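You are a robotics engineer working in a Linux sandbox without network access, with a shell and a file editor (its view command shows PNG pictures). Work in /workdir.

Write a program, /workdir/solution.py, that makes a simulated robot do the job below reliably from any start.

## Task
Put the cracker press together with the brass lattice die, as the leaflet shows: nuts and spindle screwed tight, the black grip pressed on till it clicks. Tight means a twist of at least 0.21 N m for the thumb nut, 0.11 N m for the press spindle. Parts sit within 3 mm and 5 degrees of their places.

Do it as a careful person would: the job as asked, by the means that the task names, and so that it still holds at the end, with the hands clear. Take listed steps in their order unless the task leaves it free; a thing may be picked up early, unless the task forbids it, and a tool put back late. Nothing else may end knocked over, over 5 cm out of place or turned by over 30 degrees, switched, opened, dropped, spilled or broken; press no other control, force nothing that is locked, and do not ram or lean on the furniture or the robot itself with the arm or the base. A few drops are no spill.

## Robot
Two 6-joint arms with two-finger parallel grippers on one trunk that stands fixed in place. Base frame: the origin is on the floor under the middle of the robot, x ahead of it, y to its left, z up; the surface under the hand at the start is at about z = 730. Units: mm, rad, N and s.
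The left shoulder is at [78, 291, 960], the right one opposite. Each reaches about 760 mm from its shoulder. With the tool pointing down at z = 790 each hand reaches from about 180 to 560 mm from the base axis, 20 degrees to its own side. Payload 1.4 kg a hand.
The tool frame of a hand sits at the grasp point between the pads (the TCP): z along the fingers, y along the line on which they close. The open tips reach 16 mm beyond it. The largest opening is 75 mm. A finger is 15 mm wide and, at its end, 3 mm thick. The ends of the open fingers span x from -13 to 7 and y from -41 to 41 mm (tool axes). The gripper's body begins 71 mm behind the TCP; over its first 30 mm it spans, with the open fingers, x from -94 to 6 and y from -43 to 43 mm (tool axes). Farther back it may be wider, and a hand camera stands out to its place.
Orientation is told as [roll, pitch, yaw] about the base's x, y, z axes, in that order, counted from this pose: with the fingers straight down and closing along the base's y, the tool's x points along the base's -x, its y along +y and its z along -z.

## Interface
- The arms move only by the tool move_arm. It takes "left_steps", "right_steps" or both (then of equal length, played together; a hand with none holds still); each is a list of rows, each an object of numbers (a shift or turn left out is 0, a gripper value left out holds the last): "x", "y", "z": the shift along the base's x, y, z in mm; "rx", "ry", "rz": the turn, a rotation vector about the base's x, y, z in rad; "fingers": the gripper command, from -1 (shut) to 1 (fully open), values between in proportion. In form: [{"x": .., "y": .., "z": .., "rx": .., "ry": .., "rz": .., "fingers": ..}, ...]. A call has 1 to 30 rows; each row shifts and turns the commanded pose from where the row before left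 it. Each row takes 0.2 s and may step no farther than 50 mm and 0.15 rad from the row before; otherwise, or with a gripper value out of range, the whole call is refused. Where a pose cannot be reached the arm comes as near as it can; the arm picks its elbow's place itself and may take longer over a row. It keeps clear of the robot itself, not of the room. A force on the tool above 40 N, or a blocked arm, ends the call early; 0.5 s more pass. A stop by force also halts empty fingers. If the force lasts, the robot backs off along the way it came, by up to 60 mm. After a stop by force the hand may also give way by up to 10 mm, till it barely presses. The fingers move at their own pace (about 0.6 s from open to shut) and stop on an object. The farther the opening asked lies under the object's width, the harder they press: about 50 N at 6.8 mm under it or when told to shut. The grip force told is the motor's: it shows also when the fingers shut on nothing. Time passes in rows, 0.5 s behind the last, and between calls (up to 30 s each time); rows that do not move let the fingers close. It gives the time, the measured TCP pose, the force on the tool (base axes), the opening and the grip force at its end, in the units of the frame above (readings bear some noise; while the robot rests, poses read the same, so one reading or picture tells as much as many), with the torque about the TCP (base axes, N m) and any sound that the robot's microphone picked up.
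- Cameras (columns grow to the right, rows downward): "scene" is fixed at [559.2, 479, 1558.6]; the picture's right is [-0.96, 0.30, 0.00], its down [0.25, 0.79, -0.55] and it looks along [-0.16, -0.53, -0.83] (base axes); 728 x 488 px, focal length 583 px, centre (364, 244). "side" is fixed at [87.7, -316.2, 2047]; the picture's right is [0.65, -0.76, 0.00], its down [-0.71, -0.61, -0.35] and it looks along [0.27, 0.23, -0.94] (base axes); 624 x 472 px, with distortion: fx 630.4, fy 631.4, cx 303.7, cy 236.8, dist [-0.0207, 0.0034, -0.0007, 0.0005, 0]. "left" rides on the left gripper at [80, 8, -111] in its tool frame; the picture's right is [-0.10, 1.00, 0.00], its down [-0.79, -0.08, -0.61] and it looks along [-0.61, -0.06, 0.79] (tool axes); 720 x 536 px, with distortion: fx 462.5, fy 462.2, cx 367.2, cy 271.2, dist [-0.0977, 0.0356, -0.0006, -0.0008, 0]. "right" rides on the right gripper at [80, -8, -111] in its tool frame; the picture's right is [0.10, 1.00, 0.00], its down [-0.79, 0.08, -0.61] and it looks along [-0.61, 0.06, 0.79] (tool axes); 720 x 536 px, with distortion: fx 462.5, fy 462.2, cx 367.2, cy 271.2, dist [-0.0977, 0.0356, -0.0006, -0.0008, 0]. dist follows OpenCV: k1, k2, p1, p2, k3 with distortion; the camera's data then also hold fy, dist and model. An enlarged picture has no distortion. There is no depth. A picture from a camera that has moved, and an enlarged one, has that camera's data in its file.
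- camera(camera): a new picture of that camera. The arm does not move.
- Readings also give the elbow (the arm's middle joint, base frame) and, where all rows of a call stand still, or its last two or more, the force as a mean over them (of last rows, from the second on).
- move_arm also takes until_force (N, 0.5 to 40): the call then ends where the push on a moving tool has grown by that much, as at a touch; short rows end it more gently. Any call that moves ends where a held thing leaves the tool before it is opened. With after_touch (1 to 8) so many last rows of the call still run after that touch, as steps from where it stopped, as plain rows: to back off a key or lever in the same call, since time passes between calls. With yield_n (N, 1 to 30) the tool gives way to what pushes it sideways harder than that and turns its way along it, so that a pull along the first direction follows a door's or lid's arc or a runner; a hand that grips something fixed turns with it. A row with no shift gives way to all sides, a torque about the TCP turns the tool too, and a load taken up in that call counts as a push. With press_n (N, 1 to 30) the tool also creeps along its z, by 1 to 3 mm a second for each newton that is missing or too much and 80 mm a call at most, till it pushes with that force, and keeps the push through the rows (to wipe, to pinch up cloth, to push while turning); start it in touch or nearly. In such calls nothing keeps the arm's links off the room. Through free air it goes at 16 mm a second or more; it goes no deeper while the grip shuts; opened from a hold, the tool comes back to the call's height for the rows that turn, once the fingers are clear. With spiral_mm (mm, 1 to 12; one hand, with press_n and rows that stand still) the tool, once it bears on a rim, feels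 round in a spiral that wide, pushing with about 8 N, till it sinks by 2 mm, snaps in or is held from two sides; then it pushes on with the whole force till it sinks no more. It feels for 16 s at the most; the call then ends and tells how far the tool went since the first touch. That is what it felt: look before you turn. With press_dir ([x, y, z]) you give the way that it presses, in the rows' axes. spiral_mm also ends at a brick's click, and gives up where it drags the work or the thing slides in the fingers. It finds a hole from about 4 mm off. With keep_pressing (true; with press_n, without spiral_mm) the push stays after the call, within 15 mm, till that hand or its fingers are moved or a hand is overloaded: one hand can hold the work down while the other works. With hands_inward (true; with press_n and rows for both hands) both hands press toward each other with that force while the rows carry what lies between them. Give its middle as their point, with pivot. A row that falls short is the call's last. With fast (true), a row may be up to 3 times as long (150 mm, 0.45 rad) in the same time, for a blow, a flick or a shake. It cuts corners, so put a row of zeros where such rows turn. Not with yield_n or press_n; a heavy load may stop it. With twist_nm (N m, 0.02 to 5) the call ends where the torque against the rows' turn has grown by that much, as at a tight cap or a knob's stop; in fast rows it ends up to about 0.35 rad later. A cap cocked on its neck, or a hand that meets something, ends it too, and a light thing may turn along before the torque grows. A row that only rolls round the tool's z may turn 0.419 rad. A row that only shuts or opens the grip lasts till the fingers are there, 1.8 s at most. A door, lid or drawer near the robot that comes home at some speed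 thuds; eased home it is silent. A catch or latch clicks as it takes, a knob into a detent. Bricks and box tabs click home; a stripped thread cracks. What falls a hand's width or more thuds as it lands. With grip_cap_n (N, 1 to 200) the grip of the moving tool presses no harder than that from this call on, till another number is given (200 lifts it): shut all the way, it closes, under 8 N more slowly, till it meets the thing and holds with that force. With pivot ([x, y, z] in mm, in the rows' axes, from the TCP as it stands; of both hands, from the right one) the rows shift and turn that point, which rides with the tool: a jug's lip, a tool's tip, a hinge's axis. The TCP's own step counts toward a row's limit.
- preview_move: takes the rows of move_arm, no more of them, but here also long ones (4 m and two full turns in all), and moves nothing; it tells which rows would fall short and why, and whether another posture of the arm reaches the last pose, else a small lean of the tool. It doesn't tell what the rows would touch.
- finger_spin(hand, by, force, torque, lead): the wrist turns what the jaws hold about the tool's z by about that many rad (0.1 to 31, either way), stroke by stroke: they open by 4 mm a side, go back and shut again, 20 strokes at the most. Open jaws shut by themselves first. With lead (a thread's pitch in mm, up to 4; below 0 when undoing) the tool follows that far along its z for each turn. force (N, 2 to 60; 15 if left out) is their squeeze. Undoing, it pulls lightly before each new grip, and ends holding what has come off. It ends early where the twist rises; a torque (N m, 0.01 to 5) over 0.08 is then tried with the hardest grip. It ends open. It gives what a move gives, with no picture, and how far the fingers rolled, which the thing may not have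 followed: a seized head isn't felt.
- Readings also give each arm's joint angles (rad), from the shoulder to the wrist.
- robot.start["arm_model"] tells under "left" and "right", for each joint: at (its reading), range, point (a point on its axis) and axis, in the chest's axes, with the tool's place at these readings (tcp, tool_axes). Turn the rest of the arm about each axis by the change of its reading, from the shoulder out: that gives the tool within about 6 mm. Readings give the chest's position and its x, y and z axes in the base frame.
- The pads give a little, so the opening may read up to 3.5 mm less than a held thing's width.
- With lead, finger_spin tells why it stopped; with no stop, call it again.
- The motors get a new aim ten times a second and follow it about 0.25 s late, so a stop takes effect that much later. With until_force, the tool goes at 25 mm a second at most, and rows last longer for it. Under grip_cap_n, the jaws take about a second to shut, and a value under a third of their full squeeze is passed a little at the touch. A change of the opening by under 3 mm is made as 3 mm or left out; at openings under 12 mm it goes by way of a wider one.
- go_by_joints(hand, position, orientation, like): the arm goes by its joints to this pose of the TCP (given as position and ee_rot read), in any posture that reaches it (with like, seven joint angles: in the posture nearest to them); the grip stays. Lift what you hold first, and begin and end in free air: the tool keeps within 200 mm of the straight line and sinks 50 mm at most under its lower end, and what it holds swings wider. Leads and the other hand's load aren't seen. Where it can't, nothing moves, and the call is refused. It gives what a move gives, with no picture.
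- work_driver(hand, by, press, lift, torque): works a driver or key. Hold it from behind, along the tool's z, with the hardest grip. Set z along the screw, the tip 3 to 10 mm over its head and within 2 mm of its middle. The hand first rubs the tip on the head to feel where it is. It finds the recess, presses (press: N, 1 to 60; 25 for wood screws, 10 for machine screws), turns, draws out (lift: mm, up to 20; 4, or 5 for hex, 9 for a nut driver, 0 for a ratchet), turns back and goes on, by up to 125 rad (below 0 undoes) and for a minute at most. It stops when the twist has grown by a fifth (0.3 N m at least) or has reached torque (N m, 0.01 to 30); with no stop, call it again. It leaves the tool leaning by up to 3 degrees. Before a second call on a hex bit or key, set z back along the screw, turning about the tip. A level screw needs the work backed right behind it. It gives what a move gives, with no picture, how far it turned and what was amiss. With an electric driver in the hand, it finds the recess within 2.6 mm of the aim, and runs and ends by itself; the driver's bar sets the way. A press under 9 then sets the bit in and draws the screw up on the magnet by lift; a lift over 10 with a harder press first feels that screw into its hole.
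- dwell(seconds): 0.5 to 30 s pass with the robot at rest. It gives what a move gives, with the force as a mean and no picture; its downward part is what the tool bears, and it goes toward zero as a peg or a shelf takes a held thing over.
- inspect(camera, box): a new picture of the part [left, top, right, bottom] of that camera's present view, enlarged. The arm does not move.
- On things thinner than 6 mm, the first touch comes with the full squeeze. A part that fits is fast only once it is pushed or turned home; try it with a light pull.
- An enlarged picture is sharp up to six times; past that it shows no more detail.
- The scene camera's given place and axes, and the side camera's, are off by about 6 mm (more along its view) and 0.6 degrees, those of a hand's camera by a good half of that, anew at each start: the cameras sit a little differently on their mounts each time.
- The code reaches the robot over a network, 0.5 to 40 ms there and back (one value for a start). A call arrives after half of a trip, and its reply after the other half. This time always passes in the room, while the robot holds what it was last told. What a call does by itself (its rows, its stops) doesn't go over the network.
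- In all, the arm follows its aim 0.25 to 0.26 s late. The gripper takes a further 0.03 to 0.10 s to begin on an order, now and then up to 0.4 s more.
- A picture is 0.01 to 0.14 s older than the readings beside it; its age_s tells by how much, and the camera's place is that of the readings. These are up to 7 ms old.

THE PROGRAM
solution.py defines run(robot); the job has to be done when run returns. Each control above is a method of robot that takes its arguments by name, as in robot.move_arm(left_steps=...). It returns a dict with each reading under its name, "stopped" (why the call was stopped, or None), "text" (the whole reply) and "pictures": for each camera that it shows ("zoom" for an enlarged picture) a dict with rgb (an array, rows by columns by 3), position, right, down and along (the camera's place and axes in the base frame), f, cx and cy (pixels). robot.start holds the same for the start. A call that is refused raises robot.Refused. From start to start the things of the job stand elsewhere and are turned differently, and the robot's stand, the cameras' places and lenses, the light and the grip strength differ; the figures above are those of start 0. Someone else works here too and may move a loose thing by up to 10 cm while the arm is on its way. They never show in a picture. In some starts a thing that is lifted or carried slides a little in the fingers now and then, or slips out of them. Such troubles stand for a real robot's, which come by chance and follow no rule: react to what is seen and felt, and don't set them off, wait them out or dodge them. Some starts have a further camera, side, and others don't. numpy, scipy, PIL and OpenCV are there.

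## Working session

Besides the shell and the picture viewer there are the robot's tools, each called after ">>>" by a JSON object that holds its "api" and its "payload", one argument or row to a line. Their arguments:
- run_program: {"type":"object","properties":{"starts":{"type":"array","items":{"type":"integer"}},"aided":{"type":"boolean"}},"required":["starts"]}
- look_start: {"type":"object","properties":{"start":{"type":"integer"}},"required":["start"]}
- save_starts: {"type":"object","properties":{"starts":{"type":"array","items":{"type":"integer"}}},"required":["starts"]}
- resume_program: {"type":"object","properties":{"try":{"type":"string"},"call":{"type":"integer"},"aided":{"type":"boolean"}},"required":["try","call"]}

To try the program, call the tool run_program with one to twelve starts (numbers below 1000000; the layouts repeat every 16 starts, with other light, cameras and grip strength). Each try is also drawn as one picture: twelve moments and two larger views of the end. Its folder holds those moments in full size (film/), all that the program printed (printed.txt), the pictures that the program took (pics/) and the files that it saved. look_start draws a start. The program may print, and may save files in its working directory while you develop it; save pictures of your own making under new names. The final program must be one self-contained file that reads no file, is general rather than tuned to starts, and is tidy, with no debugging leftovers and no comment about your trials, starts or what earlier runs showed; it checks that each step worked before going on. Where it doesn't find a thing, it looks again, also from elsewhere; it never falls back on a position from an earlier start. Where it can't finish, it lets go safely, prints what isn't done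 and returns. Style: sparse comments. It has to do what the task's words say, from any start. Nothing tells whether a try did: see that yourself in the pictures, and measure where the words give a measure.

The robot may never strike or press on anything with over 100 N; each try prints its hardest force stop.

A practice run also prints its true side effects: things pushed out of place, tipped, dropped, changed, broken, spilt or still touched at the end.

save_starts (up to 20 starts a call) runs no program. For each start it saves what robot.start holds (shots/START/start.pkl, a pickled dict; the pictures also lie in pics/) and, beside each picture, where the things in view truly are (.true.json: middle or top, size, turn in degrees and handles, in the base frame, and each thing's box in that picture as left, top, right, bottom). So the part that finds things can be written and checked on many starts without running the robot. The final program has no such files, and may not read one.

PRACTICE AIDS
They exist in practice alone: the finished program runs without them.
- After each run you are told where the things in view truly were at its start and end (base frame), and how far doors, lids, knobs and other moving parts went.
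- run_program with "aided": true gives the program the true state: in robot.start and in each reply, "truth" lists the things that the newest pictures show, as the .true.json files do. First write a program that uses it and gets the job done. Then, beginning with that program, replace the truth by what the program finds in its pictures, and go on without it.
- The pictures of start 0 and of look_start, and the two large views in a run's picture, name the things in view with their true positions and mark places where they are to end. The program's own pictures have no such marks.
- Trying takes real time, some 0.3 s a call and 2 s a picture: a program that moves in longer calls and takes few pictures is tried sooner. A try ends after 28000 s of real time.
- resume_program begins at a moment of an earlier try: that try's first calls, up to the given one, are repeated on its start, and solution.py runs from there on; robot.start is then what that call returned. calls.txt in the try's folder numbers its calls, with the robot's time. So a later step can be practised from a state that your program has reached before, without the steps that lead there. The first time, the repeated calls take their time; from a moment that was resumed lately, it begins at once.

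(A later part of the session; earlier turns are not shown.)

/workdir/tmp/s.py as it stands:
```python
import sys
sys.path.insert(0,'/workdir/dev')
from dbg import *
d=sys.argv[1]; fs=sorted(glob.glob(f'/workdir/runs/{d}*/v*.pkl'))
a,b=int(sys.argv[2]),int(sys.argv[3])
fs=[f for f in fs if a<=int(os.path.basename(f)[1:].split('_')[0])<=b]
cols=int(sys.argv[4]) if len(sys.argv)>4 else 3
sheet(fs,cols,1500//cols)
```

>>> {"api": "run_program", "payload": {
  "starts": [32,39,44,46],
  "aided": true
}}

```text
start 32: the program ran to its end; ended at 292 s after 210 calls; force stops 0; side effects: press spindle is still touched; picture: runs/029_start32/film.png
truly, at the start (base frame, mm): lattice die middle [470.0, 151.0, 759.0], turned -80.0 degrees; sealing ring middle [377.0, 47.0, 746.0], turned -108.0 degrees; press barrel middle [562.0, 120.0, 782.0], turned 165.0 degrees; piston middle [482.0, 56.0, 767.0], turned -55.0 degrees; barrel collar middle [560.0, 209.0, 749.0], turned 80.0 degrees; press yoke middle [355.0, -85.0, 748.0], turned -90.0 degrees; thumb nut middle [582.0, -108.0, 749.0], turned 52.0 degrees; thumb nut middle [326.0, -324.0, 749.0], turned 76.0 degrees; press spindle middle [598.0, -206.0, 756.0], turned -47.0 degrees; hand grip middle [404.0, -342.0, 757.0], turned -16.0 degrees; press stand middle [485.0, -75.0, 847.0], turned -90.0 degrees; plywood work board middle [570.0, -75.0, 747.0], turned -90.0 degrees; star die middle [350.0, 165.0, 759.0], turned -90.0 degrees
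truly, at the end (base frame, mm): lattice die middle [484.0, -75.0, 823.0], turned -117.0 degrees; sealing ring middle [484.0, -75.0, 826.0], turned -163.0 degrees; press barrel middle [484.0, -75.0, 870.0], turned 135.0 degrees; piston middle [485.0, -75.0, 865.0], turned -67.0 degrees; barrel collar middle [484.0, -75.0, 911.0], turned 41.0 degrees; press yoke middle [355.0, -85.0, 748.0], turned -90.0 degrees; thumb nut middle [582.0, -108.0, 749.0], turned 52.0 degrees; thumb nut middle [326.0, -324.0, 749.0], turned 76.0 degrees; press spindle middle [601.0, -211.0, 756.0], turned -150.0 degrees; hand grip middle [404.0, -342.0, 757.0], turned -16.0 degrees; plywood work board middle [570.0, -75.0, 747.0], turned -90.0 degrees; press stand middle [485.0, -75.0, 847.0], turned -90.0 degrees; leaflet middle [734.0, -75.0, 875.0], turned -90.0 degrees; orange t-shirt middle [560.0, -528.0, 752.0], its own corners (two of the hem, then the upper outer ends) [[583.0, -579.0, 733.0], [554.0, -524.0, 732.0], [622.0, -496.0, 731.0], [445.0, -572.0, 731.0]], the middle of its top edge [525.0, -483.0, 732.0], 22% lying open; star die middle [350.0, 165.0, 759.0], turned -90.0 degrees; leaflet middle [859.0, -105.0, 515.0], turned -90.0 degrees
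Stopped, as no clear way for the right arm. Not done: lay the spindle ready; put the yoke on; start a thumb nut; run a thumb nut down; start a thumb nut; run a thumb nut down; tighten the thumb nuts; start the spindle; run the spindle down; tighten the spindle; put the grip on; press the grip home
Traceback (most recent call last):
  File "solution.py", line 8, in run
    try: job.work()
         ~~~~~~~~^^
  File "/workdir/dev/core.py", line 1810, in work
    self.park(arm)
    ~~~~~~~~~^^^^^
  File "/workdir/dev/core.py", line 963, in park
    self.travel(arm, PARK)
    ~~~~~~~~~~~^^^^^^^^^^^
  File "/workdir/dev/core.py", line 938, in travel
    raise NoWay(f"no clear way for the {arm.side} arm")
core.NoWay: no clear way for the right arm

t 291.9

start 39: the program ran to its end; ended at 621 s after 454 calls; force stops 1, the hardest at 40 N; side effects: none; picture: runs/029_start39/film.png
truly, at the start (base frame, mm): lattice die middle [495.0, 165.0, 759.0], turned -90.0 degrees; sealing ring middle [366.0, -212.0, 746.0], turned -155.0 degrees; press barrel middle [615.0, 75.0, 782.0], turned -90.0 degrees; piston middle [515.0, 75.0, 767.0], turned -90.0 degrees; barrel collar middle [601.0, 200.0, 749.0], turned 28.0 degrees; press yoke middle [362.0, -68.0, 748.0], turned 79.0 degrees; thumb nut middle [451.0, -342.0, 749.0], turned -108.0 degrees; thumb nut middle [383.0, -390.0, 743.0], turned -172.0 degrees; press spindle middle [523.0, -264.0, 756.0], turned -131.0 degrees; hand grip middle [519.0, -342.0, 757.0], turned -63.0 degrees; press stand middle [535.0, -75.0, 847.0], turned -90.0 degrees; star die middle [400.0, 165.0, 759.0], turned -90.0 degrees
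truly, at the end (base frame, mm): lattice die middle [534.0, -76.0, 823.0], turned -131.0 degrees; press barrel middle [535.0, -76.0, 870.0], turned -97.0 degrees; piston middle [534.0, -76.0, 865.0], turned -105.0 degrees; barrel collar middle [534.0, -76.0, 911.0], turned 22.0 degrees; press yoke middle [535.0, -76.0, 925.0], turned 91.0 degrees; thumb nut middle [535.0, -15.0, 945.0], turned -80.0 degrees; thumb nut middle [384.0, -391.0, 742.0], turned -173.0 degrees; press spindle middle [521.0, -262.0, 756.0], turned 142.0 degrees; hand grip middle [519.0, -342.0, 757.0], turned -63.0 degrees; orange t-shirt middle [610.0, -528.0, 752.0], its own corners (two of the hem, then the upper outer ends) [[633.0, -579.0, 733.0], [604.0, -524.0, 732.0], [672.0, -496.0, 731.0], [495.0, -572.0, 731.0]], the middle of its top edge [575.0, -483.0, 732.0], 22% lying open; star die middle [400.0, 165.0, 759.0], turned -90.0 degrees
  return _methods._mean(a, axis=axis, dtype=dtype,
  ret = um.true_divide(
/workdir/dev/core.py:323: RuntimeWarning: invalid value encountered in cast
  return np.clip(np.round(50 * image), -127, 127).astype(np.int8)
Stopped, as stopped in row 1 (left hand): the arm was blocked; the commanded pose is now the measured one. Not done: run a thumb nut down; start a thumb nut; run a thumb nut down; tighten the thumb nuts; start the spindle; run the spindle down; tighten the spindle; put the grip on; press the grip home
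Traceback (most recent call last):
  File "solution.py", line 8, in run
    try: job.work()
         ~~~~~~~~^^
  File "/workdir/dev/core.py", line 1810, in work
    self.park(arm)
    ~~~~~~~~~^^^^^
  File "/workdir/dev/core.py", line 963, in park
    self.travel(arm, PARK)
    ~~~~~~~~~~~^^^^^^^^^^^
  File "/workdir/dev/core.py", line 938, in travel
    raise NoWay(f"no clear way for the {arm.side} arm")
core.NoWay: no clear way for the left arm

t 621.0

start 44: the program ran to its end; ended at 339 s after 214 calls; force stops 0; side effects: none; picture: runs/029_start44/film.png
truly, at the start (base frame, mm): lattice die middle [522.0, 152.0, 759.0], turned 136.0 degrees; sealing ring middle [382.0, 36.0, 746.0], turned 99.0 degrees; press barrel middle [501.0, 45.0, 782.0], turned 106.0 degrees; piston middle [641.0, -156.0, 767.0], turned 103.0 degrees; barrel collar middle [659.0, 163.0, 749.0], turned -146.0 degrees; press yoke middle [405.0, -135.0, 748.0], turned -90.0 degrees; thumb nut middle [367.0, -403.0, 749.0], turned 101.0 degrees; thumb nut middle [525.0, -446.0, 737.0], turned -176.0 degrees; press spindle middle [385.0, -258.0, 756.0], turned 82.0 degrees; hand grip middle [524.0, -264.0, 757.0], turned 119.0 degrees; star die middle [400.0, 115.0, 759.0], turned -90.0 degrees; orange t-shirt middle [610.0, -578.0, 752.0], its own corners (two of the hem, then the upper outer ends) [[633.0, -629.0, 733.0], [604.0, -574.0, 732.0], [672.0, -546.0, 731.0], [495.0, -622.0, 731.0]], the middle of its top edge [575.0, -533.0, 732.0], 22% lying open
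truly, at the end (base frame, mm): lattice die middle [534.0, -125.0, 823.0], turned 144.0 degrees; sealing ring middle [534.0, -125.0, 826.0], turned 54.0 degrees; press barrel middle [534.0, -125.0, 870.0], turned 69.0 degrees; piston middle [641.0, -156.0, 767.0], turned 103.0 degrees; barrel collar middle [659.0, 163.0, 749.0], turned -146.0 degrees; press yoke middle [405.0, -135.0, 748.0], turned -90.0 degrees; thumb nut middle [367.0, -403.0, 749.0], turned 101.0 degrees; thumb nut middle [525.0, -446.0, 737.0], turned -176.0 degrees; press spindle middle [382.0, -258.0, 756.0], turned 170.0 degrees; hand grip middle [525.0, -265.0, 757.0], turned 119.0 degrees; star die middle [400.0, 115.0, 759.0], turned -90.0 degrees; orange t-shirt middle [610.0, -578.0, 752.0], its own corners (two of the hem, then the upper outer ends) [[633.0, -629.0, 733.0], [604.0, -574.0, 732.0], [672.0, -546.0, 731.0], [495.0, -622.0, 731.0]], the middle of its top edge [575.0, -533.0, 732.0], 22% lying open; press stand middle [535.0, -125.0, 847.0], turned -90.0 degrees
Stopped, as the piston is not where it was. Not done: set in the piston; set in the collar; lay the spindle ready; put the yoke on; start a thumb nut; run a thumb nut down; start a thumb nut; run a thumb nut down; tighten the thumb nuts; start the spindle; run the spindle down; tighten the spindle; put the grip on; press the grip home
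t 339.2

start 46: the program ran to its end; ended at 1546 s after 829 calls; force stops 0; side effects: none; picture: runs/029_start46/film.png
truly, at the start (base frame, mm): lattice die middle [439.0, 222.0, 759.0], turned -124.0 degrees; sealing ring middle [359.0, 57.0, 746.0], turned -16.0 degrees; press barrel middle [539.0, 142.0, 782.0], turned 180.0 degrees; piston middle [465.0, 125.0, 767.0], turned -90.0 degrees; barrel collar middle [549.0, 258.0, 749.0], turned 175.0 degrees; press yoke middle [314.0, -73.0, 748.0], turned -77.0 degrees; thumb nut middle [392.0, -346.0, 744.0], turned 173.0 degrees; thumb nut middle [385.0, -112.0, 749.0], turned -17.0 degrees; press spindle middle [552.0, -323.0, 756.0], turned -51.0 degrees; hand grip middle [503.0, -243.0, 757.0], turned 3.0 degrees; star die middle [350.0, 215.0, 759.0], turned -90.0 degrees; press stand middle [485.0, -25.0, 847.0], turned -90.0 degrees
truly, at the end (base frame, mm): lattice die middle [484.0, -25.0, 823.0], turned -124.0 degrees; sealing ring middle [484.0, -24.0, 826.0], turned -72.0 degrees; press barrel middle [484.0, -25.0, 870.0], turned 135.0 degrees; piston middle [484.0, -25.0, 865.0], turned -105.0 degrees; barrel collar middle [483.0, -24.0, 911.0], turned 146.0 degrees; press yoke middle [485.0, -25.0, 925.0], turned -90.0 degrees; thumb nut middle [485.0, -85.0, 938.0], turned -26.0 degrees; thumb nut middle [486.0, 35.0, 938.0], turned -116.0 degrees; press spindle middle [485.0, -25.0, 938.0], turned 174.0 degrees; hand grip middle [335.0, -23.0, 757.0], turned 38.0 degrees; press stand middle [485.0, -25.0, 847.0], turned -90.0 degrees; plywood work board middle [570.0, -25.0, 747.0], turned -90.0 degrees; leaflet middle [734.0, -25.0, 875.0], turned -90.0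 degrees; star die middle [350.0, 215.0, 759.0], turned -90.0 degrees; orange t-shirt middle [560.0, -478.0, 752.0], its own corners (two of the hem, then the upper outer ends) [[583.0, -529.0, 733.0], [554.0, -474.0, 732.0], [622.0, -446.0, 731.0], [445.0, -522.0, 731.0]], the middle of its top edge [525.0, -433.0, 732.0], 22% lying open
, in run
    try: job.work()
         ~~~~~~~~^^
  File "/workdir/dev/core.py", line 1805, in work
    self.attempt(step)
    ~~~~~~~~~~~~^^^^^^
  File "/workdir/dev/core.py", line 1792, in attempt
    return step()
  File "/workdir/dev/core.py", line 1741, in click
    seat, thing = self.seat(GRIP), self.screw_at(GRIP, 0)
                                   ~~~~~~~~~~~~~^^^^^^^^^
  File "/workdir/dev/core.py", line 1640, in screw_at
    return min((t for t in self.fixed if t.kind is kind), key=lambda t: norm(t.T[:3, 3] - self.seat(kind, y)[:3, 3]))
ValueError: min() iterable argument is empty

t 1546.2
```

```bash
cd /workdir/runs; sed -i 's/np.float64//g' 029*/log.txt; sed -n '/===== 1 /,/===== 7 /p' 029_start46/log.txt | grep -v CHECKP | tr -s ' ' | cut -c1-150
```

```text
===== 1 set in the lattice die
examine lattice die 0.76 [-45, 247, 17, 0] gone []
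plan lattice die left 1.0 [30. 30.]
 seen lattice die 0.5 [-1. 0.72 0.48 0.01 -0.03 0.02]
 at [ 0.27 -0.67 0.32 0.01 -0.14 0.19]
 seen lattice die 0.57 [0.27 0.9 0.34 0.11 0.08 0.07]
 at [-0.19 0.81 -0.43 0.05 0.07 0.15]
 gap lattice die 43.9 55.8
 load lattice die 0.54 0.54 0 [ 0.26 -0.08 0.46 -0.19 0.51 0.11] 43.9
 load lattice die 0.59 0.59 0.67 [-0.03 0.19 -0.45 -0.03 0.11 0.01] 43.9
 load lattice die 0.58 0.58 0.71 [ 0.34 -0.22 -0.1 0.17 -0.22 -0.1 ] 43.9
 err [-0.39 0.67 0.33 -0.09 -0.25 -0.04] [ 6.4 -6.3 -2.6]
 load lattice die 0.55 0.55 0.73 [ 0.01 0.07 -0.57 0.06 0.11 -0.04] 43.9
 err [-0.7 0.53 0.23 -0.18 -0.12 0.12] [-8.6 7.4 -1.8]
 seated lattice die 0.56 [-0.52 0.63 -0.63 -0.4 0.7 0. ]
===== 2 set in the sealing ring
examine sealing ring 0.9 [-127, 86, 4, 0] gone []
plan sealing ring right 3.3 [20. 20.]
 seen sealing ring 0.11 [ 4.28 1.4 0.31 0.07 -0.09 -0.03]
TROUBLE the sealing ring is not where it was 77 128.4
survey [('barrel', 0.8, 55, 167, 40, 0), ('g ring', 1.08, -110, 147, 4, 0), ('piston', 0.81, -20, 150, 25, 0), ('collar', 0.91, 65, 283, 8, 0), ('ar d
survey [('barrel', 0.84, 55, 167, 40, 0), ('g ring', 1.1, -110, 147, 4, 0), ('piston', 0.84, -20, 150, 25, 0), ('collar', 0.8, 64, 284, 8, 0), ('ar di
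examine sealing ring 0.91 [-111, 148, 4, 0] gone []
plan sealing ring right 3.3 [20. 20.]
 seen sealing ring 0.66 [ 0.9 0.05 1.29 0.27 -0.02 0.06]
 at [ 1.08 0.75 1.8 0.31 -0.24 -0.26]
 seen sealing ring 0.59 [-0.62 0.82 -0.04 0.15 0.02 0. ]
 at [ 1.6 -0.47 1.21 0.07 -0.19 -0.21]
 gap sealing ring 56.5 6.4
 load sealing ring 0.51 0.51 0 [-0.36 0.23 -0.87 -0.01 0.37 0. ] 56.5
 load sealing ring 0.58 0.58 0.81 [ 0.7 0.44 1.19 0.08 -0.49 -0.03] 56.5
 load sealing ring 0.26 0.5 0.8 [ 0.01 -0.21 -0.63 -0.16 9.15 0.07] 56.3
 err [ 0.28 0.58 9.93 0.33 9.4 -0.01] [-2.2 -0.7 -0.1]
 load sealing ring 0.5 0.5 0.78 [ 0.86 -0.1 0.2 -0.35 -0.57 0.2 ] 56.3
 err [-0.36 -0.17 -0.38 0.25 -0.05 -0.05] [2.5 1.5 3.6]
 seated sealing ring 0.69 [-0.37 1.37 -0.47 -0.22 0.1 0. ]
===== 3 set in the barrel
examine barrel 0.77 [55, 167, 40, 0] gone []
plan barrel left 0.8 [25. 25.]
 seen barrel 0.55 [-1.04 -0.13 -1.01 0.04 0.15 -0.01]
 at [-0.72 0.21 -1.23 0. 0.1 0.06]
 seen barrel 0.48 [0.62 1.49 0.49 0.12 0.03 0.04]
 at [-0.6 -0.28 -0.04 -0.12 0.3 0.31]
 gap barrel 52.0 55.7
 load barrel 0.57 0.57 0 [ 0.38 -0.2 0.1 -0.09 0.19 0.04] 52.0
 load barrel 0.54 0.54 0.61 [ 0.18 -0.58 -0.44 -0.04 -0.07 0.02] 52.0
 load barrel 0.6 0.6 0.53 [ 0.37 0.08 -0.22 -0.3 0.09 0.14] 52.0
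 err [-1.29 1.11 1.51 0.64 -0.07 -0.05] [-0.9 0.5 -3.7]
 load barrel 0.59 0.59 0.54 [ 0.47 0.27 -0.09 -0.04 0.25 0.01] 52.0
 err [-1.54 1.4 0.37 0.33 0.12 -0.14] [ 3.8 -2.6 1.2]
 seated barrel 0.59 [-0.94 0.33 -0.64 0.12 0.04 0. ]
===== 4 set in the piston
examine piston 0.79 [-20, 151, 25, 0] gone []
plan piston right 2.5 [30. 30.]
 seen piston 0.76 [0.39 0.06 0.4 0.09 0.05 0.02]
 at [ 0.02 0.55 0.84 0.03 0.13 -0.2 ]
 seen piston 0.75 [ 0. -0.54 -0.14 0.04 0.14 0.01]
 at [ 0.57 -0.54 -0.29 -0.08 0.07 -0.34]
 gap piston 16.7 55.9
 load piston 0.6 0.6 0 [-0.89 0.41 -0.48 -0.05 -0.04 0.03] 16.7
 load piston 0.6 0.6 0.58 [ 0.37 0.18 0.31 0.08 0.02 -0.05] 16.7
 load piston 0.69 0.69 0.61 [-0.11 0.03 0.02 -0.08 0.05 0.05] 16.7
 err [-1.47 -0.45 64.34 0.11 0.22 -0.24] [2.3 1.3 0.9]
 load piston 0.58 0.58 0.66 [ 0.13 -0.22 0.03 -0.07 -0.18 0.04] 16.7
 err [-0.13 0.74 21.83 0.31 -0.03 -0.09] [-5.6 -3.3 -0.5]
 seated piston 0.58 [-0.13 0.06 -0.26 -0.1 -0.23 -0. ]
===== 5 set in the collar
examine collar 0.83 [64, 283, 8, 0] gone []
plan collar left 2.2 [30. 30.]
 seen collar 0.63 [ 1.37 1.83 -0.47 0.1 -0.03 0.01]
 at [ 0.74 -0.98 0.67 -0.11 -0.17 -0.26]
 seen collar 0.58 [ 1.29 -2.39 -0.91 0.06 0.22 -0.03]
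 at [-0.84 0.33 -0.01 -0. -0.18 -0.35]
 gap collar 56.7 55.9
 load collar 0.63 0.63 0 [-0.41 -0.35 -0.25 -0.12 0.44 0.07] 56.7
 load collar 0.68 0.68 0.83 [ 0.06 -0.23 0.12 -0.06 0.01 0.04] 56.7
 load collar 0.68 0.68 0.82 [ 0.16 0.52 0.28 0.03 0.1 -0.02] 56.7
 err [-0.16 -1.59 0.65 -0.26 -0.05 -0.12] [-1.4 0.1 0.9]
 load collar 0.73 0.73 0.84 [-0.24 -0.61 0.2 -0.04 0.09 0.02] 56.7
 err [ 0.49 -0.17 -0.7 -0.06 0.21 0.34] [ 0.5 -0.4 1.1]
 seated collar 0.57 [-0.16 0.59 -1.21 0.58 0.9 0. ]
===== 6 lay the spindle ready
===== 7 put the yoke on
```

```bash
cd /workdir/runs; sed -n '/===== 7 /,$p' 029_start46/log.txt | grep -v -E "CHECKP|stroke [23][0-9] False" | tr -s ' ' | cut -c1-210 | head -150
```

```text
===== 7 put the yoke on
examine yoke 0.89 [-172, -47, 6, 0] gone []
plan yoke right 6.8 [30. 30.]
 seen yoke 0.85 [ 0.88 1.34 0.73 0.53 0.04 -0.06]
 at [ 0.64 1.75 1.13 0.36 -0.14 0.02]
 seen yoke 0.8 [-1.6 1.38 -0.23 0.21 0.16 0.31]
 at [ 1.66 0.64 1.21 0.12 -0.21 -0.23]
 gap yoke 29.9 56.3
 load yoke 0.83 0.83 0 [-0.03 0.04 0.41 -0.07 0.01 -0.12] 29.9
 load yoke 0.9 0.9 0.72 [ 0.15 0.39 -0.17 -0.02 -0.03 -0.13] 29.9
 load yoke 0.84 0.84 0.67 [-0.17 -0.26 -0.05 -0.15 0.08 0.16] 29.9
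 err [ 4.27 -1.2 21.32 -1.09 -0.53 -0.07] [ 3.8 1.8 -1.8]
 load yoke 0.83 0.83 0.5 [ 0.35 -0. -0.1 -0.12 -0.05 0.07] 29.9
 err [ 1.25 0.94 0.4 0.39 -0.04 -0.03] [5.3 1.4 2.4]
 seated yoke 0.91 [-0.13 0.55 -0.53 -0.03 0.38 -0.01]
===== 8 start a thumb nut
examine thumb nut 0.71 [-101, -87, 7, 0] gone []
plan thumb nut left 0.6 [35. 35.]
 seen thumb nut 0.71 [ 1.3 -1.35 -0.27 0.04 0.03 0.02]
 at [-0.05 -1.9 1.32 -0.42 -0.12 -0.12]
 seen thumb nut 0.71 [ 0.54 -0.48 1.27 -0.15 -0.12 0. ]
 at [ 0.31 -0.8 0.45 -0.16 0.11 0.1 ]
 gap thumb nut 27.7 55.5
 load thumb nut 0.76 0.76 0 [-0.18 -0.41 0.06 -0.11 0.39 0.08] 27.7
 load thumb nut 0.85 0.85 0.72 [-0.65 -0.28 0.58 0.2 0.41 -0.14] 27.7
 load thumb nut 0.8 0.8 0.71 [ 0.16 0.25 -0.18 0.01 -0.08 -0. ] 27.7
 err [ 0.41 0.32 19.95 -0.45 -0.66 0.18] [ 1.6 -1.2 3.4]
 load thumb nut 0.84 0.84 0.74 [ 0.13 -0.24 0.18 0.01 0.04 -0.01] 27.7
 err [ 2.48 -1.48 14.92 0.09 -0.42 0.05] [ 4.2 -2.9 0.9]
 load thumb nut 0.81 0.81 0.68 [-0.28 0.49 -0.51 -0.05 -0.08 0.04] 27.7
 err [ 2.39 -1.44 9.92 -0.3 -0.64 -0.14] [ 8.1 -5.4 1.8]
 seated thumb nut 0.72 [ 0.27 -0.12 0.55 0.94 1.67 0. ]
===== 9 run a thumb nut down
sweep left 33 57.00000000000001
 gauge thumb nut 0.58 0.41 [0.09 0.12 7.85] count 7.3 [('yoke', 925.0, 0), (945.0, 5.0, 0)]
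 gauge thumb nut 0.65 0.36 [ 0.11 -0.15 5.93] count 5.96 [('yoke', 925.0, 0), (944.0, -19.0, 0)]
 gauge thumb nut 0.69 0.42 [ 0.11 -0.17 4.53] count 4.63 [('yoke', 925.0, 0), (943.0, -38.0, 0)]
 gauge thumb nut 0.67 0.46 [ 0.27 -0.28 3.12] count 3.29 [('yoke', 925.0, 0), (941.0, -55.0, 0)]
 gauge thumb nut 0.65 0.4 [ 0.13 -0.14 1.83] count 1.95 [('yoke', 925.0, 0), (940.0, -76.0, 0)]
 gauge thumb nut 0.7 0.61 [ 0.31 -0.4 0.77] count 0.62 [('yoke', 925.0, 0), (939.0, -93.0, 0)]
 gauge thumb nut 0.52 0.37 [ 0.07 -0.1 -0.3 ] count 0.21 [('yoke', 925.0, 0), (938.0, 150.0, 0)]
===== 10 start a thumb nut
examine thumb nut 0.59 [-94, -322, 3, 90] gone []
plan thumb nut right 2.3 [30. 60.]
 seen thumb nut 0.66 [ 0.24 -1.21 -1.13 -2.02 0.16 -3.86]
 at [ 0.29 0.69 0.65 -0.08 0.06 0.12]
 seen thumb nut 0.53 [ 0.44 0.34 -1.1 -2.18 0.26 -0.91]
 at [-0.42 -0.78 -0.54 -0.06 -0.04 -0.23]
 gap thumb nut 29.0 56.1
 load thumb nut 0.53 0.53 0 [-0.68 -0. -0.03 0.18 -0.66 -0.32] 29.0
 load thumb nut 0.61 0.61 0.62 [ 0.18 0.94 0.19 0.05 -0.58 -0.1 ] 28.8
 load thumb nut 0.7 0.7 0.61 [-0.13 0.06 -0.15 -0.02 -0.8 0.02] 28.8
 err [ 1.3 2.96 21.88 1.01 -1.5 0.16] [-5.2 -2.9 0.1]
 load thumb nut 0.68 0.68 0.58 [-0.05 0.72 0.34 0.09 -0.19 -0.15] 28.8
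 err [ 1.44 2.78 11.61 -0.1 -0.12 0.09] [ 0.6 -0.8 -1.7]
 load thumb nut 0.64 0.64 0.58 [-0.05 0.64 0.31 -0.06 0.2 0.1 ] 28.8
 err [ 2.13 3.04 10.51 0.15 -0.29 -0.05] [2.4 0.4 1.1]
 load thumb nut 0.66 0.66 0.61 [ 0.4 -0.32 0.24 0.02 0.12 -0.03] 28.6
 err [ 1.97 2.36 11.02 0.14 -0.62 0.42] [-0.6 -1.6 -2. ]
 load thumb nut 0.76 0.76 0.59 [ 0.07 -0.75 -0.22 0.11 0.14 -0.17] 28.6
 err [ 2.43 1.84 12.07 0.08 -0.63 0.29] [-1.5 -1. -0.3]
 load thumb nut 0.74 0.74 0.59 [ 0.56 -0.34 0.36 -0.05 -0.01 0.09] 28.3
 err [ 1.67 1.33 7.55 0.12 -0.48 0.18] [-0.6 -1.5 -3.1]
 seated thumb nut 0.58 [-0.04 0.52 0.09 -0.06 0.83 0. ]
===== 11 run a thumb nut down
sweep right 33 57.00000000000001
 gauge thumb nut 0.69 0.71 [-0.18 -0.19 7.66] count 7.3 [('yoke', 925.0, 0), (938.0, 150.0, 0), (945.0, -42.0, 0)]
 gauge thumb nut 0.6 0.7 [-0.06 -0.03 5.95] count 5.96 [('yoke', 925.0, 0), (938.0, 150.0, 0), (944.0, -63.0, 0)]
 gauge thumb nut 0.66 0.67 [-0.01 -0.1 4.64] count 4.63 [('yoke', 925.0, 0), (938.0, 150.0, 0), (943.0, -84.0, 0)]
 gauge thumb nut 0.64 0.7 [-0.11 -0.06 3.33] count 3.29 [('yoke', 925.0, 0), (938.0, 150.0, 0), (941.0, -100.0, 0)]
 gauge thumb nut 0.69 0.58 [-0.06 -0.13 2.06] count 1.95 [('yoke', 925.0, 0), (938.0, 150.0, 0), (940.0, -123.0, 0)]
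 gauge thumb nut 0.7 0.6 [0.06 0.01 0.5 ] count 0.62 [('yoke', 925.0, 0), (938.0, 150.0, 0), (939.0, -136.0, 0)]
 gauge thumb nut 0.72 0.7 [-0.12 -0. 0.25] count 0.21 [('yoke', 925.0, 0), (938.0, 150.0, 0), (938.0, 108.0, 0)]
===== 12 tighten the thumb nuts
sweep left 33 57.00000000000001
 gauge thumb nut 0.52 0.47 [ 0.23 -0.2 1.09] count 0.21 [('yoke', 925.0, 0), (938.0, 150.0, 0), (938.0, 108.0, 0)]
 stroke 15 False 27.9 27.9 48.5 [ 0. -0.11 0.09] [ 2.84 0.91 -1.49 -0.03 -0.15 0.29] []
 gauge thumb nut 0.71 0.46 [ 0.22 -0.28 0.24] count 0.0 [('yoke', 925.0, 0), (938.0, 87.0, 0), (938.0, 108.0, 0)]
 stroke 15 False 28.8 28.8 47.5 [-0.02 0.01 0.08] [ 3.16 0.86 0.22 0.13 -0.61 -0.04] []
 gauge thumb nut 0.68 0.56 [ 0.09 -0.17 -0.06] count -0.21 [('yoke', 925.0, 0), (938.0, 27.0, 0), (938.0, 108.0, 0)]
 stroke 15 False 28.6 28.4 49.0 [-0.21 -0.02 0.09] [ 4.57 0.23 -0.29 -0.03 -0.52 0.42] []
 gauge thumb nut 0.63 0.54 [ 0.14 -0.31 -0.51] count -0.42 [('yoke', 925.0, 0), (938.0, -31.0, 0), (938.0, 108.0, 0)]
 STOP 537 move_arm stopped in row 16 (left hand): the torque grew by the amount asked; the commanded pose is now the measured one
 stroke 7 True 27.9 27.9 47.7 [ 0.03 -0.14 0. ] [ 3.66 1.31 -0.55 0.49 -0.89 -0.73] []
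 gauge thumb nut 0.74 0.54 [ 0.27 -0.28 -0.1 ] count -0.51 [('yoke', 925.0, 0), (938.0, -60.0, 0), (938.0, 108.0, 0)]
tightened 60.0 3.6400000000000006
sweep right 33 57.00000000000001
 gauge thumb nut 0.67 0.63 [0.25 0.12 0.03] count 0.21 [('yoke', 925.0, 0), (938.0, -60.0, 0), (938.0, 108.0, 0)]
 stroke 15 False 28.3 28.1 49.0 [0.2 0.05 0.15] [ 1.81 1.82 -1.57 0.05 0.83 0. ] []
 gauge thumb nut 0.62 0.61 [ 0.39 0.26 -0.01] count 0.0 [('yoke', 925.0, 0), (938.0, -59.0, 0), (938.0, 46.0, 0)]
 STOP 554 move_arm stopped in row 17 (right hand): the torque grew by the amount asked; the commanded pose is now the measured one
 stroke 8 True 29.0 29.0 48.5 [ 0.15 -0.01 0.03] [ 0.93 2.58 -0.48 0.55 0.38 0.97] []
 gauge thumb nut 0.61 0.56 [-0.14 -0.06 -0.13] count -0.11 [('yoke', 925.0, 0), (938.0, -59.0, 0), (938.0, 16.0, 0)]
tightened -60.0 1.61
sweep left 33 57.00000000000001
 gauge thumb nut 0.6 0.46 [ 0.24 -0.08 0.43] count -0.51 [('yoke', 925.0, 0), (938.0, -59.0, 0), (938.0, 16.0, 0)]
 stroke 15 False 28.6 28.6 47.3 [-0.08 -0.09 0.23] [ 2.12 0.79 -1.77 -0.04 0.25 1.85] []
 gauge thumb nut 0.74 0.51 [ 0.13 -0.22 -0.27] count -0.72 [('yoke', 925.0, 0), (938.0, -118.0, 0), (938.0, 17.0, 0)]
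 STOP 570 move_arm stopped in row 8 (left hand): the torque grew by the amount asked; the commanded pose is now the measured one
 stroke 3 True 28.8 27.7 41.9 [-0.03 -0.19 -0.15] [ 2.81 1.47 2.12 0.06 -0.76 0.57] []
 gauge thumb nut 0.7 0.42 [ 0.11 -0.2 -0.25] count -0.76 [('yoke', 925.0, 0), (938.0, -118.0, 0), (938.0, 18.0, 0)]
tightened 60.0 1.26
sweep right 33 57.00000000000001
 gauge thumb nut 0.6 0.53 [ 0.34 0.15 -0.21] count -0.11 [('yoke', 925.0, 0), (938.0, -118.0, 0), (938.0, 18.0, 0)]
 stroke 15 False 29.0 28.1 45.1 [0.13 0.11 0.31] [ 1.38 1.95 -1. -0.23 -0.23 1.37] []
 gauge thumb nut 0.57 0.57 [ 0.38 0.21 -0.41] count -0.32 [('yoke', 925.0, 0), (938.0, -116.0, 0), (938.0, -27.0, 0)]
 STOP 587 move_arm stopped in row 2 (right hand): the torque grew by the amount asked; the commanded pose is now the measured one
 stroke 0 True 29.0 29.0 49.1 [ 0.18 0. -0.07] [ 0.19 3.27 0.89 -0.09 -0.49 0.21] []
 gauge thumb nut 0.61 0.52 [ 0.44 0.17 -0.45] count -0.32 [('yoke', 925.0, 0), (938.0, -116.0, 0), (938.0, -27.0, 0)]
tightened -60.0 1.05
===== 13 start the spindle
examine spindle 0.52 [70, -294, 14, 90] gone []
plan spindle right 7.0 [45. 45.]
 seen spindle 0.6 [-0.23 -0.49 -0.96 0.02 0.16 -0.89]
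 at [-0.45 -1.31 -0.76 -0.1 0.21 0.12]
 seen spindle 0.55 [-0.68 0.34 -0.89 0.03 0.15 -1.08]
 at [ 0.02 0.8 0.42 0.1 -0.07 0.08]
 gap spindle 27.0 56.0
 load spindle 0.69 0.69 0 [-1.07 0.67 0.46 0.29 0.57 0.29] 27.0
 load spindle 0.58 0.58 0.6 [-1.06 -0.63 -0.45 -0.37 0.6 -0.35] 27.0
 load spindle 0.55 0.55 0.66 [-0.35 0.08 0.8 -0.04 -0.4 -0.04] 27.0
 err [-0.29 0.79 15.99 0.41 0.19 0.1 ] [-2.9 -3.7 -1.8]
 load spindle 0.59 0.59 0.73 [-0.43 0.46 0.68 -0.2 0.08 -0.19] 27.0
 err [ 0.31 -0.11 11.77 -0.16 -0.27 0.38] [ 0.1 -2.5 -0.3]
 seated spindle 0.51 [ 0.47 -0.65 0.1 0.87 0.27 -0. ]
===== 14 run the spindle down
sweep right 33 50.00000000000001
 gauge spindle 0.6 0.69 [ 0.15 0.27 11.3 ] count 9.3 [('yoke', 925.0, 0), (938.0, -116.0, 0), (938.0, -27.0, 0), ('sp', 948.0, 175.0, 0)]
 gauge spindle 0.56 0.58 [0.12 0.13 8.98] count 7.43 [('yoke', 925.0, 0), (938.0, -116.0, 0), (938.0, -27.0, 0), ('sp', 946.0, 149.0, 0)]
 gauge spindle 0.61 0.43 [0.12 0.19 7.27] count 5.56 [('yoke', 925.0, 0), (938.0, -116.0, 0), (938.0, -27.0, 0), ('sp', 945.0, 122.0, 0)]
 gauge spindle 0.57 0.64 [ 0.14 -0.02 5.88] count 3.69 [('yoke', 925.0, 0), (938.0, -116.0, 0), (938.0, -27.0, 0), ('sp', 943.0, 96.0, 0)]
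 gauge spindle 0.56 0.51 [0.33 0.06 3.85] count 1.81 [('yoke', 925.0, 0), (938.0, -116.0, 0), (938.0, -27.0, 0), ('sp', 941.0, 69.0, 0)]
 stroke 13 False 27.7 27.9 8.0 [ 0.03 -0.08 0.01] [ 1.11 2.85 2.45 0.47 -1.02 -0.12] []
 gauge spindle 0.55 0.5 [-0.12 0.03 1.46] count 0.31 [('yoke', 925.0, 0), (938.0, -116.0, 0), (938.0, -26.0, 0), ('sp', 939.0, 116.0, 0)]
 gauge spindle 0.6 0.51 [0.25 0.04 2.59] count 0.31 [('yoke', 925.0, 0), (938.0, -116.0, 0), (938.0, -26.0, 0), ('sp', 939.0, 116.0, 0)]
===== 15 tighten the spindle
sweep right 33 50.00000000000001
 gauge spindle 0.64 0.67 [ 0.1 -0.13 1.87] count 0.31 [('yoke', 925.0, 0), (938.0, -116.0, 0), (938.0, -26.0, 0), ('sp', 939.0, 116.0, 0)]
 stroke 15 False 27.2 27.2 25.7 [-0.03 0.09 0. ] [ 0.57 1.85 -0.32 0.51 -0.39 -0.44] []
 gauge spindle 0.54 0.49 [0.11 0.21 1.86] count 0.02 [('yoke', 925.0, 0), (938.0, -116.0, 0), (938.0, -26.0, 0), ('sp', 939.0, 55.0, 0)]
 stroke 15 False 27.2 27.2 26.4 [0. 0. 0.08] [ 0.93 1.59 4.66 0.37 -0.61 0.08] []
 gauge spindle 0.63 0.5 [0.28 0.11 1.8 ] count -0.27 [('yoke', 925.0, 0), (938.0, -116.0, 0), (938.0, -26.0, 0), ('sp', 939.0, -6.0, 0)]
 stroke 15 False 27.2 27.2 27.2 [0.02 0.22 0.09] [ 0.51 1.82 3.48 0.41 -0.65 -0.64] []
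 gauge spindle 0.6 0.52 [0.24 0.02 1.05] count -0.57 [('yoke', 925.0, 0), (938.0, -116.0, 0), (938.0, -26.0, 0), ('sp', 939.0, -67.0, 0)]
 stroke 15 False 27.2 27.2 25.8 [-0.04 0.22 0.07] [ 0.12 1.13 2.18 0.48 -0.59 -0.79] []
 gauge spindle 0.65 0.51 [0.31 0.15 1.33] count -0.86 [('yoke', 925.0, 0), (938.0, -116.0, 0), (938.0, -26.0, 0), ('sp', 938.0, -128.0, 0)]
 STOP 725 move_arm stopped in row 30 (right hand): the torque grew by the amount asked; the commanded pose is now the measured one
 stroke 14 True 27.4 27.4 26.5 [ 0.17 -0.04 -0.02] [ 1.09 1.67 0.46 0.28 -0.33 -1.54] []
 gauge spindle 0.58 0.52 [0.2 0.02 0.7 ] count -1.13 [('yoke', 925.0, 0), (938.0, -116.0, 0), (938.0, -26.0, 0), ('sp', 938.0, 174.0, 0)]
===== 16 put the grip on
```

```bash
cd /workdir/runs; sed -n '/===== 16 /,$p' 029_start46/log.txt | grep -v -E "CHECKP" | tr -s ' ' | cut -c1-210 | head -50; echo; echo 32; sed -n '/===== 6 /,$p' 029_start32/log.txt | grep -v -E "CHECKP" | tr -s ' ' | cut -c1-200 | head -20; echo; echo 44;  sed -n '/===== 4 /,$p' 029_start44/log.txt | grep -v -E "CHECKP" | tr -s ' ' | cut -c1-120 | head -12; echo 39; sed -n '/===== 9 /,$p' 029_start39/log.txt | grep -v -E "CHECKP" | tr -s ' ' | cut -c1-200 | head -24; grep -c TROUBLE 029*/log.txt
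```

```text
===== 16 put the grip on
examine grip 0.83 [18, -218, 15, 0] gone []
plan grip right 0.5 [35. 35.]
 seen grip 0.63 [ 0.24 1.52 -1.56 -0.08 0.3 0.04]
 at [-0.75 0.67 -0.84 -0.06 0.16 0.28]
 seen grip 0.64 [ 0.35 -0.02 -0.23 -0.09 0.01 -0.3 ]
 at [ 0.7 0.34 0.83 0.08 -0.02 0.18]
 gap grip 53.1 56.0
 STOP 746 move_arm stopped in row 5 (right hand): the held thing left the tool; the commanded pose is now the measured one
TROUBLE stopped in row 5 (right hand): the held thing left the tool; the commanded pose is now the measured one 746 1430.5
survey [('ar die', 0.79, -135, 241, 17, 0), ('grip', 0.9, 14, -216, 15, 0), ('socket', 0.7, 80, -150, 11, 0)]
examine grip 0.9 [16, -216, 15, 0] gone []
plan grip right 0.6 [35. 35.]
 seen grip 0.67 [-0.4 -0.21 -1.54 -0.09 0.29 1.73]
 at [ 0.5 0.01 0.12 0.17 -0. -0.04]
 seen grip 0.67 [-0.03 0.52 -0.35 -0.07 0.01 0.32]
 at [ 0.53 -0.56 0.46 0.25 -0.01 -0.04]
 gap grip 52.7 55.7
 load grip 0.7 0.7 0 [-0.76 1.19 0.84 0.19 -0.1 -0.05] 52.7
 load grip 0.78 0.78 0.58 [-0.43 0.1 0.25 -0.01 -0.13 0.01] 52.7
 load grip 0.76 0.76 0.54 [ 0.21 -0.38 0.28 -0.01 -0.02 0. ] 52.7
 err [ 0.11 0.4 12.61 0.14 -0.39 -0.06] [2.1 0.8 2.2]
 load grip 0.76 0.76 0.63 [-0.29 0.07 -0.51 0.12 -0.04 0.01] 52.7
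 err [ 1. 1.22 4.34 -0.15 -0.14 0.1 ] [-1.6 -2.3 -2.2]
 load grip 0.68 0.68 0.6 [ 0.28 -0.07 -0.11 -0. 0.13 0.04] 52.7
 err [ 1.1 1.23 -1.06 -0.12 -0.3 -0.1 ] [3. 1.2 3.8]
 seated grip 0.58 [ 0.69 1.03 -1.08 -0.32 0.28 -5.8 ]
===== 17 press the grip home
 seen grip 0.55 [ 1.02 1.38 -0.59 -0.04 0.1 -3.35]
 at [-0.03 -0.51 -0.67 -0.26 0.16 -0.15]
 seen grip 0.69 [ 1.16 -1.46 -0.71 -0.06 0.13 -2.14]
 at [-1.36 -0.62 -2.71 -0.13 0.53 -0.19]
 gap grip 52.7 55.9
 press 8 [-4.6 -2.5 2.8] [-1.64 0.64 -3.13 -0.28 0.63 0.13] []
 press 12 [1.6 2.3 9.7] [-2.42 -1.22 -4.94 -0.1 1.2 0.08] []
 press 16 [-3.9 -0.7 11.4] [-2.95 -1.35 -6.52 -0.36 1.57 0.16] []
 STOP 803 move_arm stopped in row 3 (right hand): the arm was blocked; the commanded pose is now the measured one
TROUBLE stopped in row 3 (right hand): the arm was blocked; the commanded pose is now the measured one 803 1503.5
 load grip 0.72 0.72 0 [-0.8 1.16 -0.91 0.33 -0.09 -0.2 ] 52.7
survey [('ar die', 0.78, -135, 240, 17, 0), ('grip', 0.82, -151, 2, 15, 0), ('socket', 0.75, 80, -150, 11, 0)]
Traceback (most recent call last):
 File "solution.py", line 8, in run
 try: job.work()
 ~~~~~~~~^^
 File "/workdir/dev/core.py", line 1805, in work
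 self.attempt(step)
 ~~~~~~~~~~~~^^^^^^
 File "/workdir/dev/core.py", line 1792, in attempt
 return step()
 File "/workdir/dev/core.py", line 1741, in click

32
===== 6 lay the spindle ready
examine spindle 0.4 [110, -134, 14, 90] gone []
shunt 10.639429927633014 51 [0, -200, 14, 90]
 seen spindle 0.58 [ 1.29 2.95 -0.18 0.04 -0. 2.75]
 at [ 1.64 0.19 2.23 0.07 -0.46 0.12]
 seen spindle 0.41 [ 3.94 -3.78 0.66 -0. -0.13 -3.97]
 at [-1.05 1.45 1.66 0.21 0.18 0.12]
 gap spindle 22.9 47.4
TROUBLE the fingers missed the spindle 210 291.9
TROUBLE no clear way for the right arm 210 291.9
TROUBLE no clear way for the right arm 210 291.9
TROUBLE no clear way for the right arm 210 291.9
TROUBLE no clear way for the right arm 210 291.9
Traceback (most recent call last):
 File "solution.py", line 8, in run
 try: job.work()
 ~~~~~~~~^^
 File "/workdir/dev/core.py", line 1810, in work
 self.park(arm)
 ~~~~~~~~~^^^^^

44
===== 4 set in the piston
examine piston 0.0 [106, -30, 25, 0] gone []
TROUBLE the piston is not where it was 133 192.3
survey [('piston', 0.82, 106, -30, 25, 0), ('collar', 0.78, 121, 287, 8, 0), ('ar die', 0.58, 4, 357, 29, 90), ('grip', 
examine piston 0.0 [106, -30, 25, 0] gone []
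TROUBLE the piston is not where it was 153 228.1
survey [('piston', 0.77, 106, -31, 25, 0), ('collar', 0.8, 121, 287, 8, 0), ('ar die', 0.56, 9, 359, 29, 90), ('grip', 0
examine piston 0.0 [106, -31, 25, 0] gone []
TROUBLE the piston is not where it was 173 263.7
survey [('piston', 0.8, 106, -30, 25, 0), ('collar', 0.79, 122, 288, 8, 0), ('ar die', 0.57, 3, 356, 29, 90), ('grip', 0
examine piston 0.0 [106, -30, 25, 0] gone []
TROUBLE the piston is not where it was 193 299.5
39
===== 9 run a thumb nut down
sweep left 30 65.0
 gauge thumb nut 0.0 0.0 [0. 0. 7.3] count 7.3 [('yoke', 925.0, 0), (945.0, -80.0, 0)]
TROUBLE the fingers missed the thumb nut 367 503.9
survey [('ar die', 0.57, -134, 242, 17, 0), ('grip', 0.87, -17, -266, 15, 0), ('socket', 0.7, 79, -150, 11, 0), ('mb nut', 0.69, -150, -316, -8, 39), ('pindle', 0.52, -14, -187, 14, 90)]
sweep left 30 65.0
 gauge thumb nut 0.0 0.0 [0. 0. 7.3] count 7.3 [('yoke', 925.0, 0), (945.0, -80.0, 0)]
TROUBLE the fingers missed the thumb nut 393 538.7
survey [('grip', 0.87, -17, -267, 15, 0), ('socket', 0.68, 78, -150, 11, 0), ('mb nut', 0.66, -152, -317, -5, 36), ('pindle', 0.49, -14, -187, 14, 90)]
survey [('ar die', 0.56, -134, 242, 17, 0), ('grip', 0.8, -18, -267, 15, 0), ('socket', 0.62, 78, -150, 11, 0), ('mb nut', 0.63, -154, -314, 1, 41), ('pindle', 0.48, -15, -187, 14, 90)]
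sweep left 30 65.0
 gauge thumb nut 0.0 0.0 [0. 0. 7.3] count 7.3 [('yoke', 925.0, 0), (945.0, -80.0, 0)]
 STOP 452 move_arm stopped in row 1 (left hand): the arm was blocked; the commanded pose is now the measured one
TROUBLE stopped in row 1 (left hand): the arm was blocked; the commanded pose is now the measured one 452 617.8
 STOP 453 move_arm stopped in row 4 (left hand): the force on the tool passed its limit at 40 N (the readings are from after the stop); the commanded pose is now the measured one
TROUBLE stopped in row 4 (left hand): the force on the tool passed its limit at 40 N (the readings are from after the stop); the commanded pose is now the measured one 453 619.6
 STOP 454 move_arm stopped in row 1 (left hand): the arm was blocked; the commanded pose is now the measured one
TROUBLE stopped in row 1 (left hand): the arm was blocked; the commanded pose is now the measured one 454 621.0
Traceback (most recent call last):
 File "solution.py", line 8, in run
 try: job.work()
 ~~~~~~~~^^
 File "/workdir/dev/core.py", line 1810, in work
 self.park(arm)
029_start32/log.txt:5
029_start39/log.txt:6
029_start44/log.txt:5
029_start46/log.txt:3
```

```bash
cd /workdir/runs/029_start39; sed -n '/===== 8 /,/===== 9 /p' log.txt | tail -4 | cut -c1-150;  sed -n '358,370p' calls.txt | cut -c1-330; ls film; python3 /workdir/tmp/s.py 029_start39 355 400 3
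```

```text
  load thumb nut 0.83 0.83 0.68 [ 0.08  0.23  0.18  0.03 -0.01 -0.02] 28.2
    err [ 1.34  0.63  9.83 -0.13 -0.57 -0.15] [1.9 0.8 0.7]
  seated thumb nut 0.69 [-0.    0.11  0.63  0.3  -0.41  0.  ]
===== 9 run a thumb nut down
358 486.0 s move_arm
359 488.1 s move_arm
360 488.2 s camera
361 493.0 s move_arm
362 493.9 s move_arm
363 498.4 s move_arm
364 498.5 s camera
365 499.8 s move_arm
366 503.0 s move_arm
367 503.9 s move_arm
368 505.3 s move_arm
369 506.1 s move_arm
370 507.4 s move_arm
00_0s.png
01_28s.png
02_53s.png
03_91s.png
04_124s.png
05_153s.png
06_205s.png
07_257s.png
08_322s.png
09_400s.png
10_498s.png
11_621s.png
```

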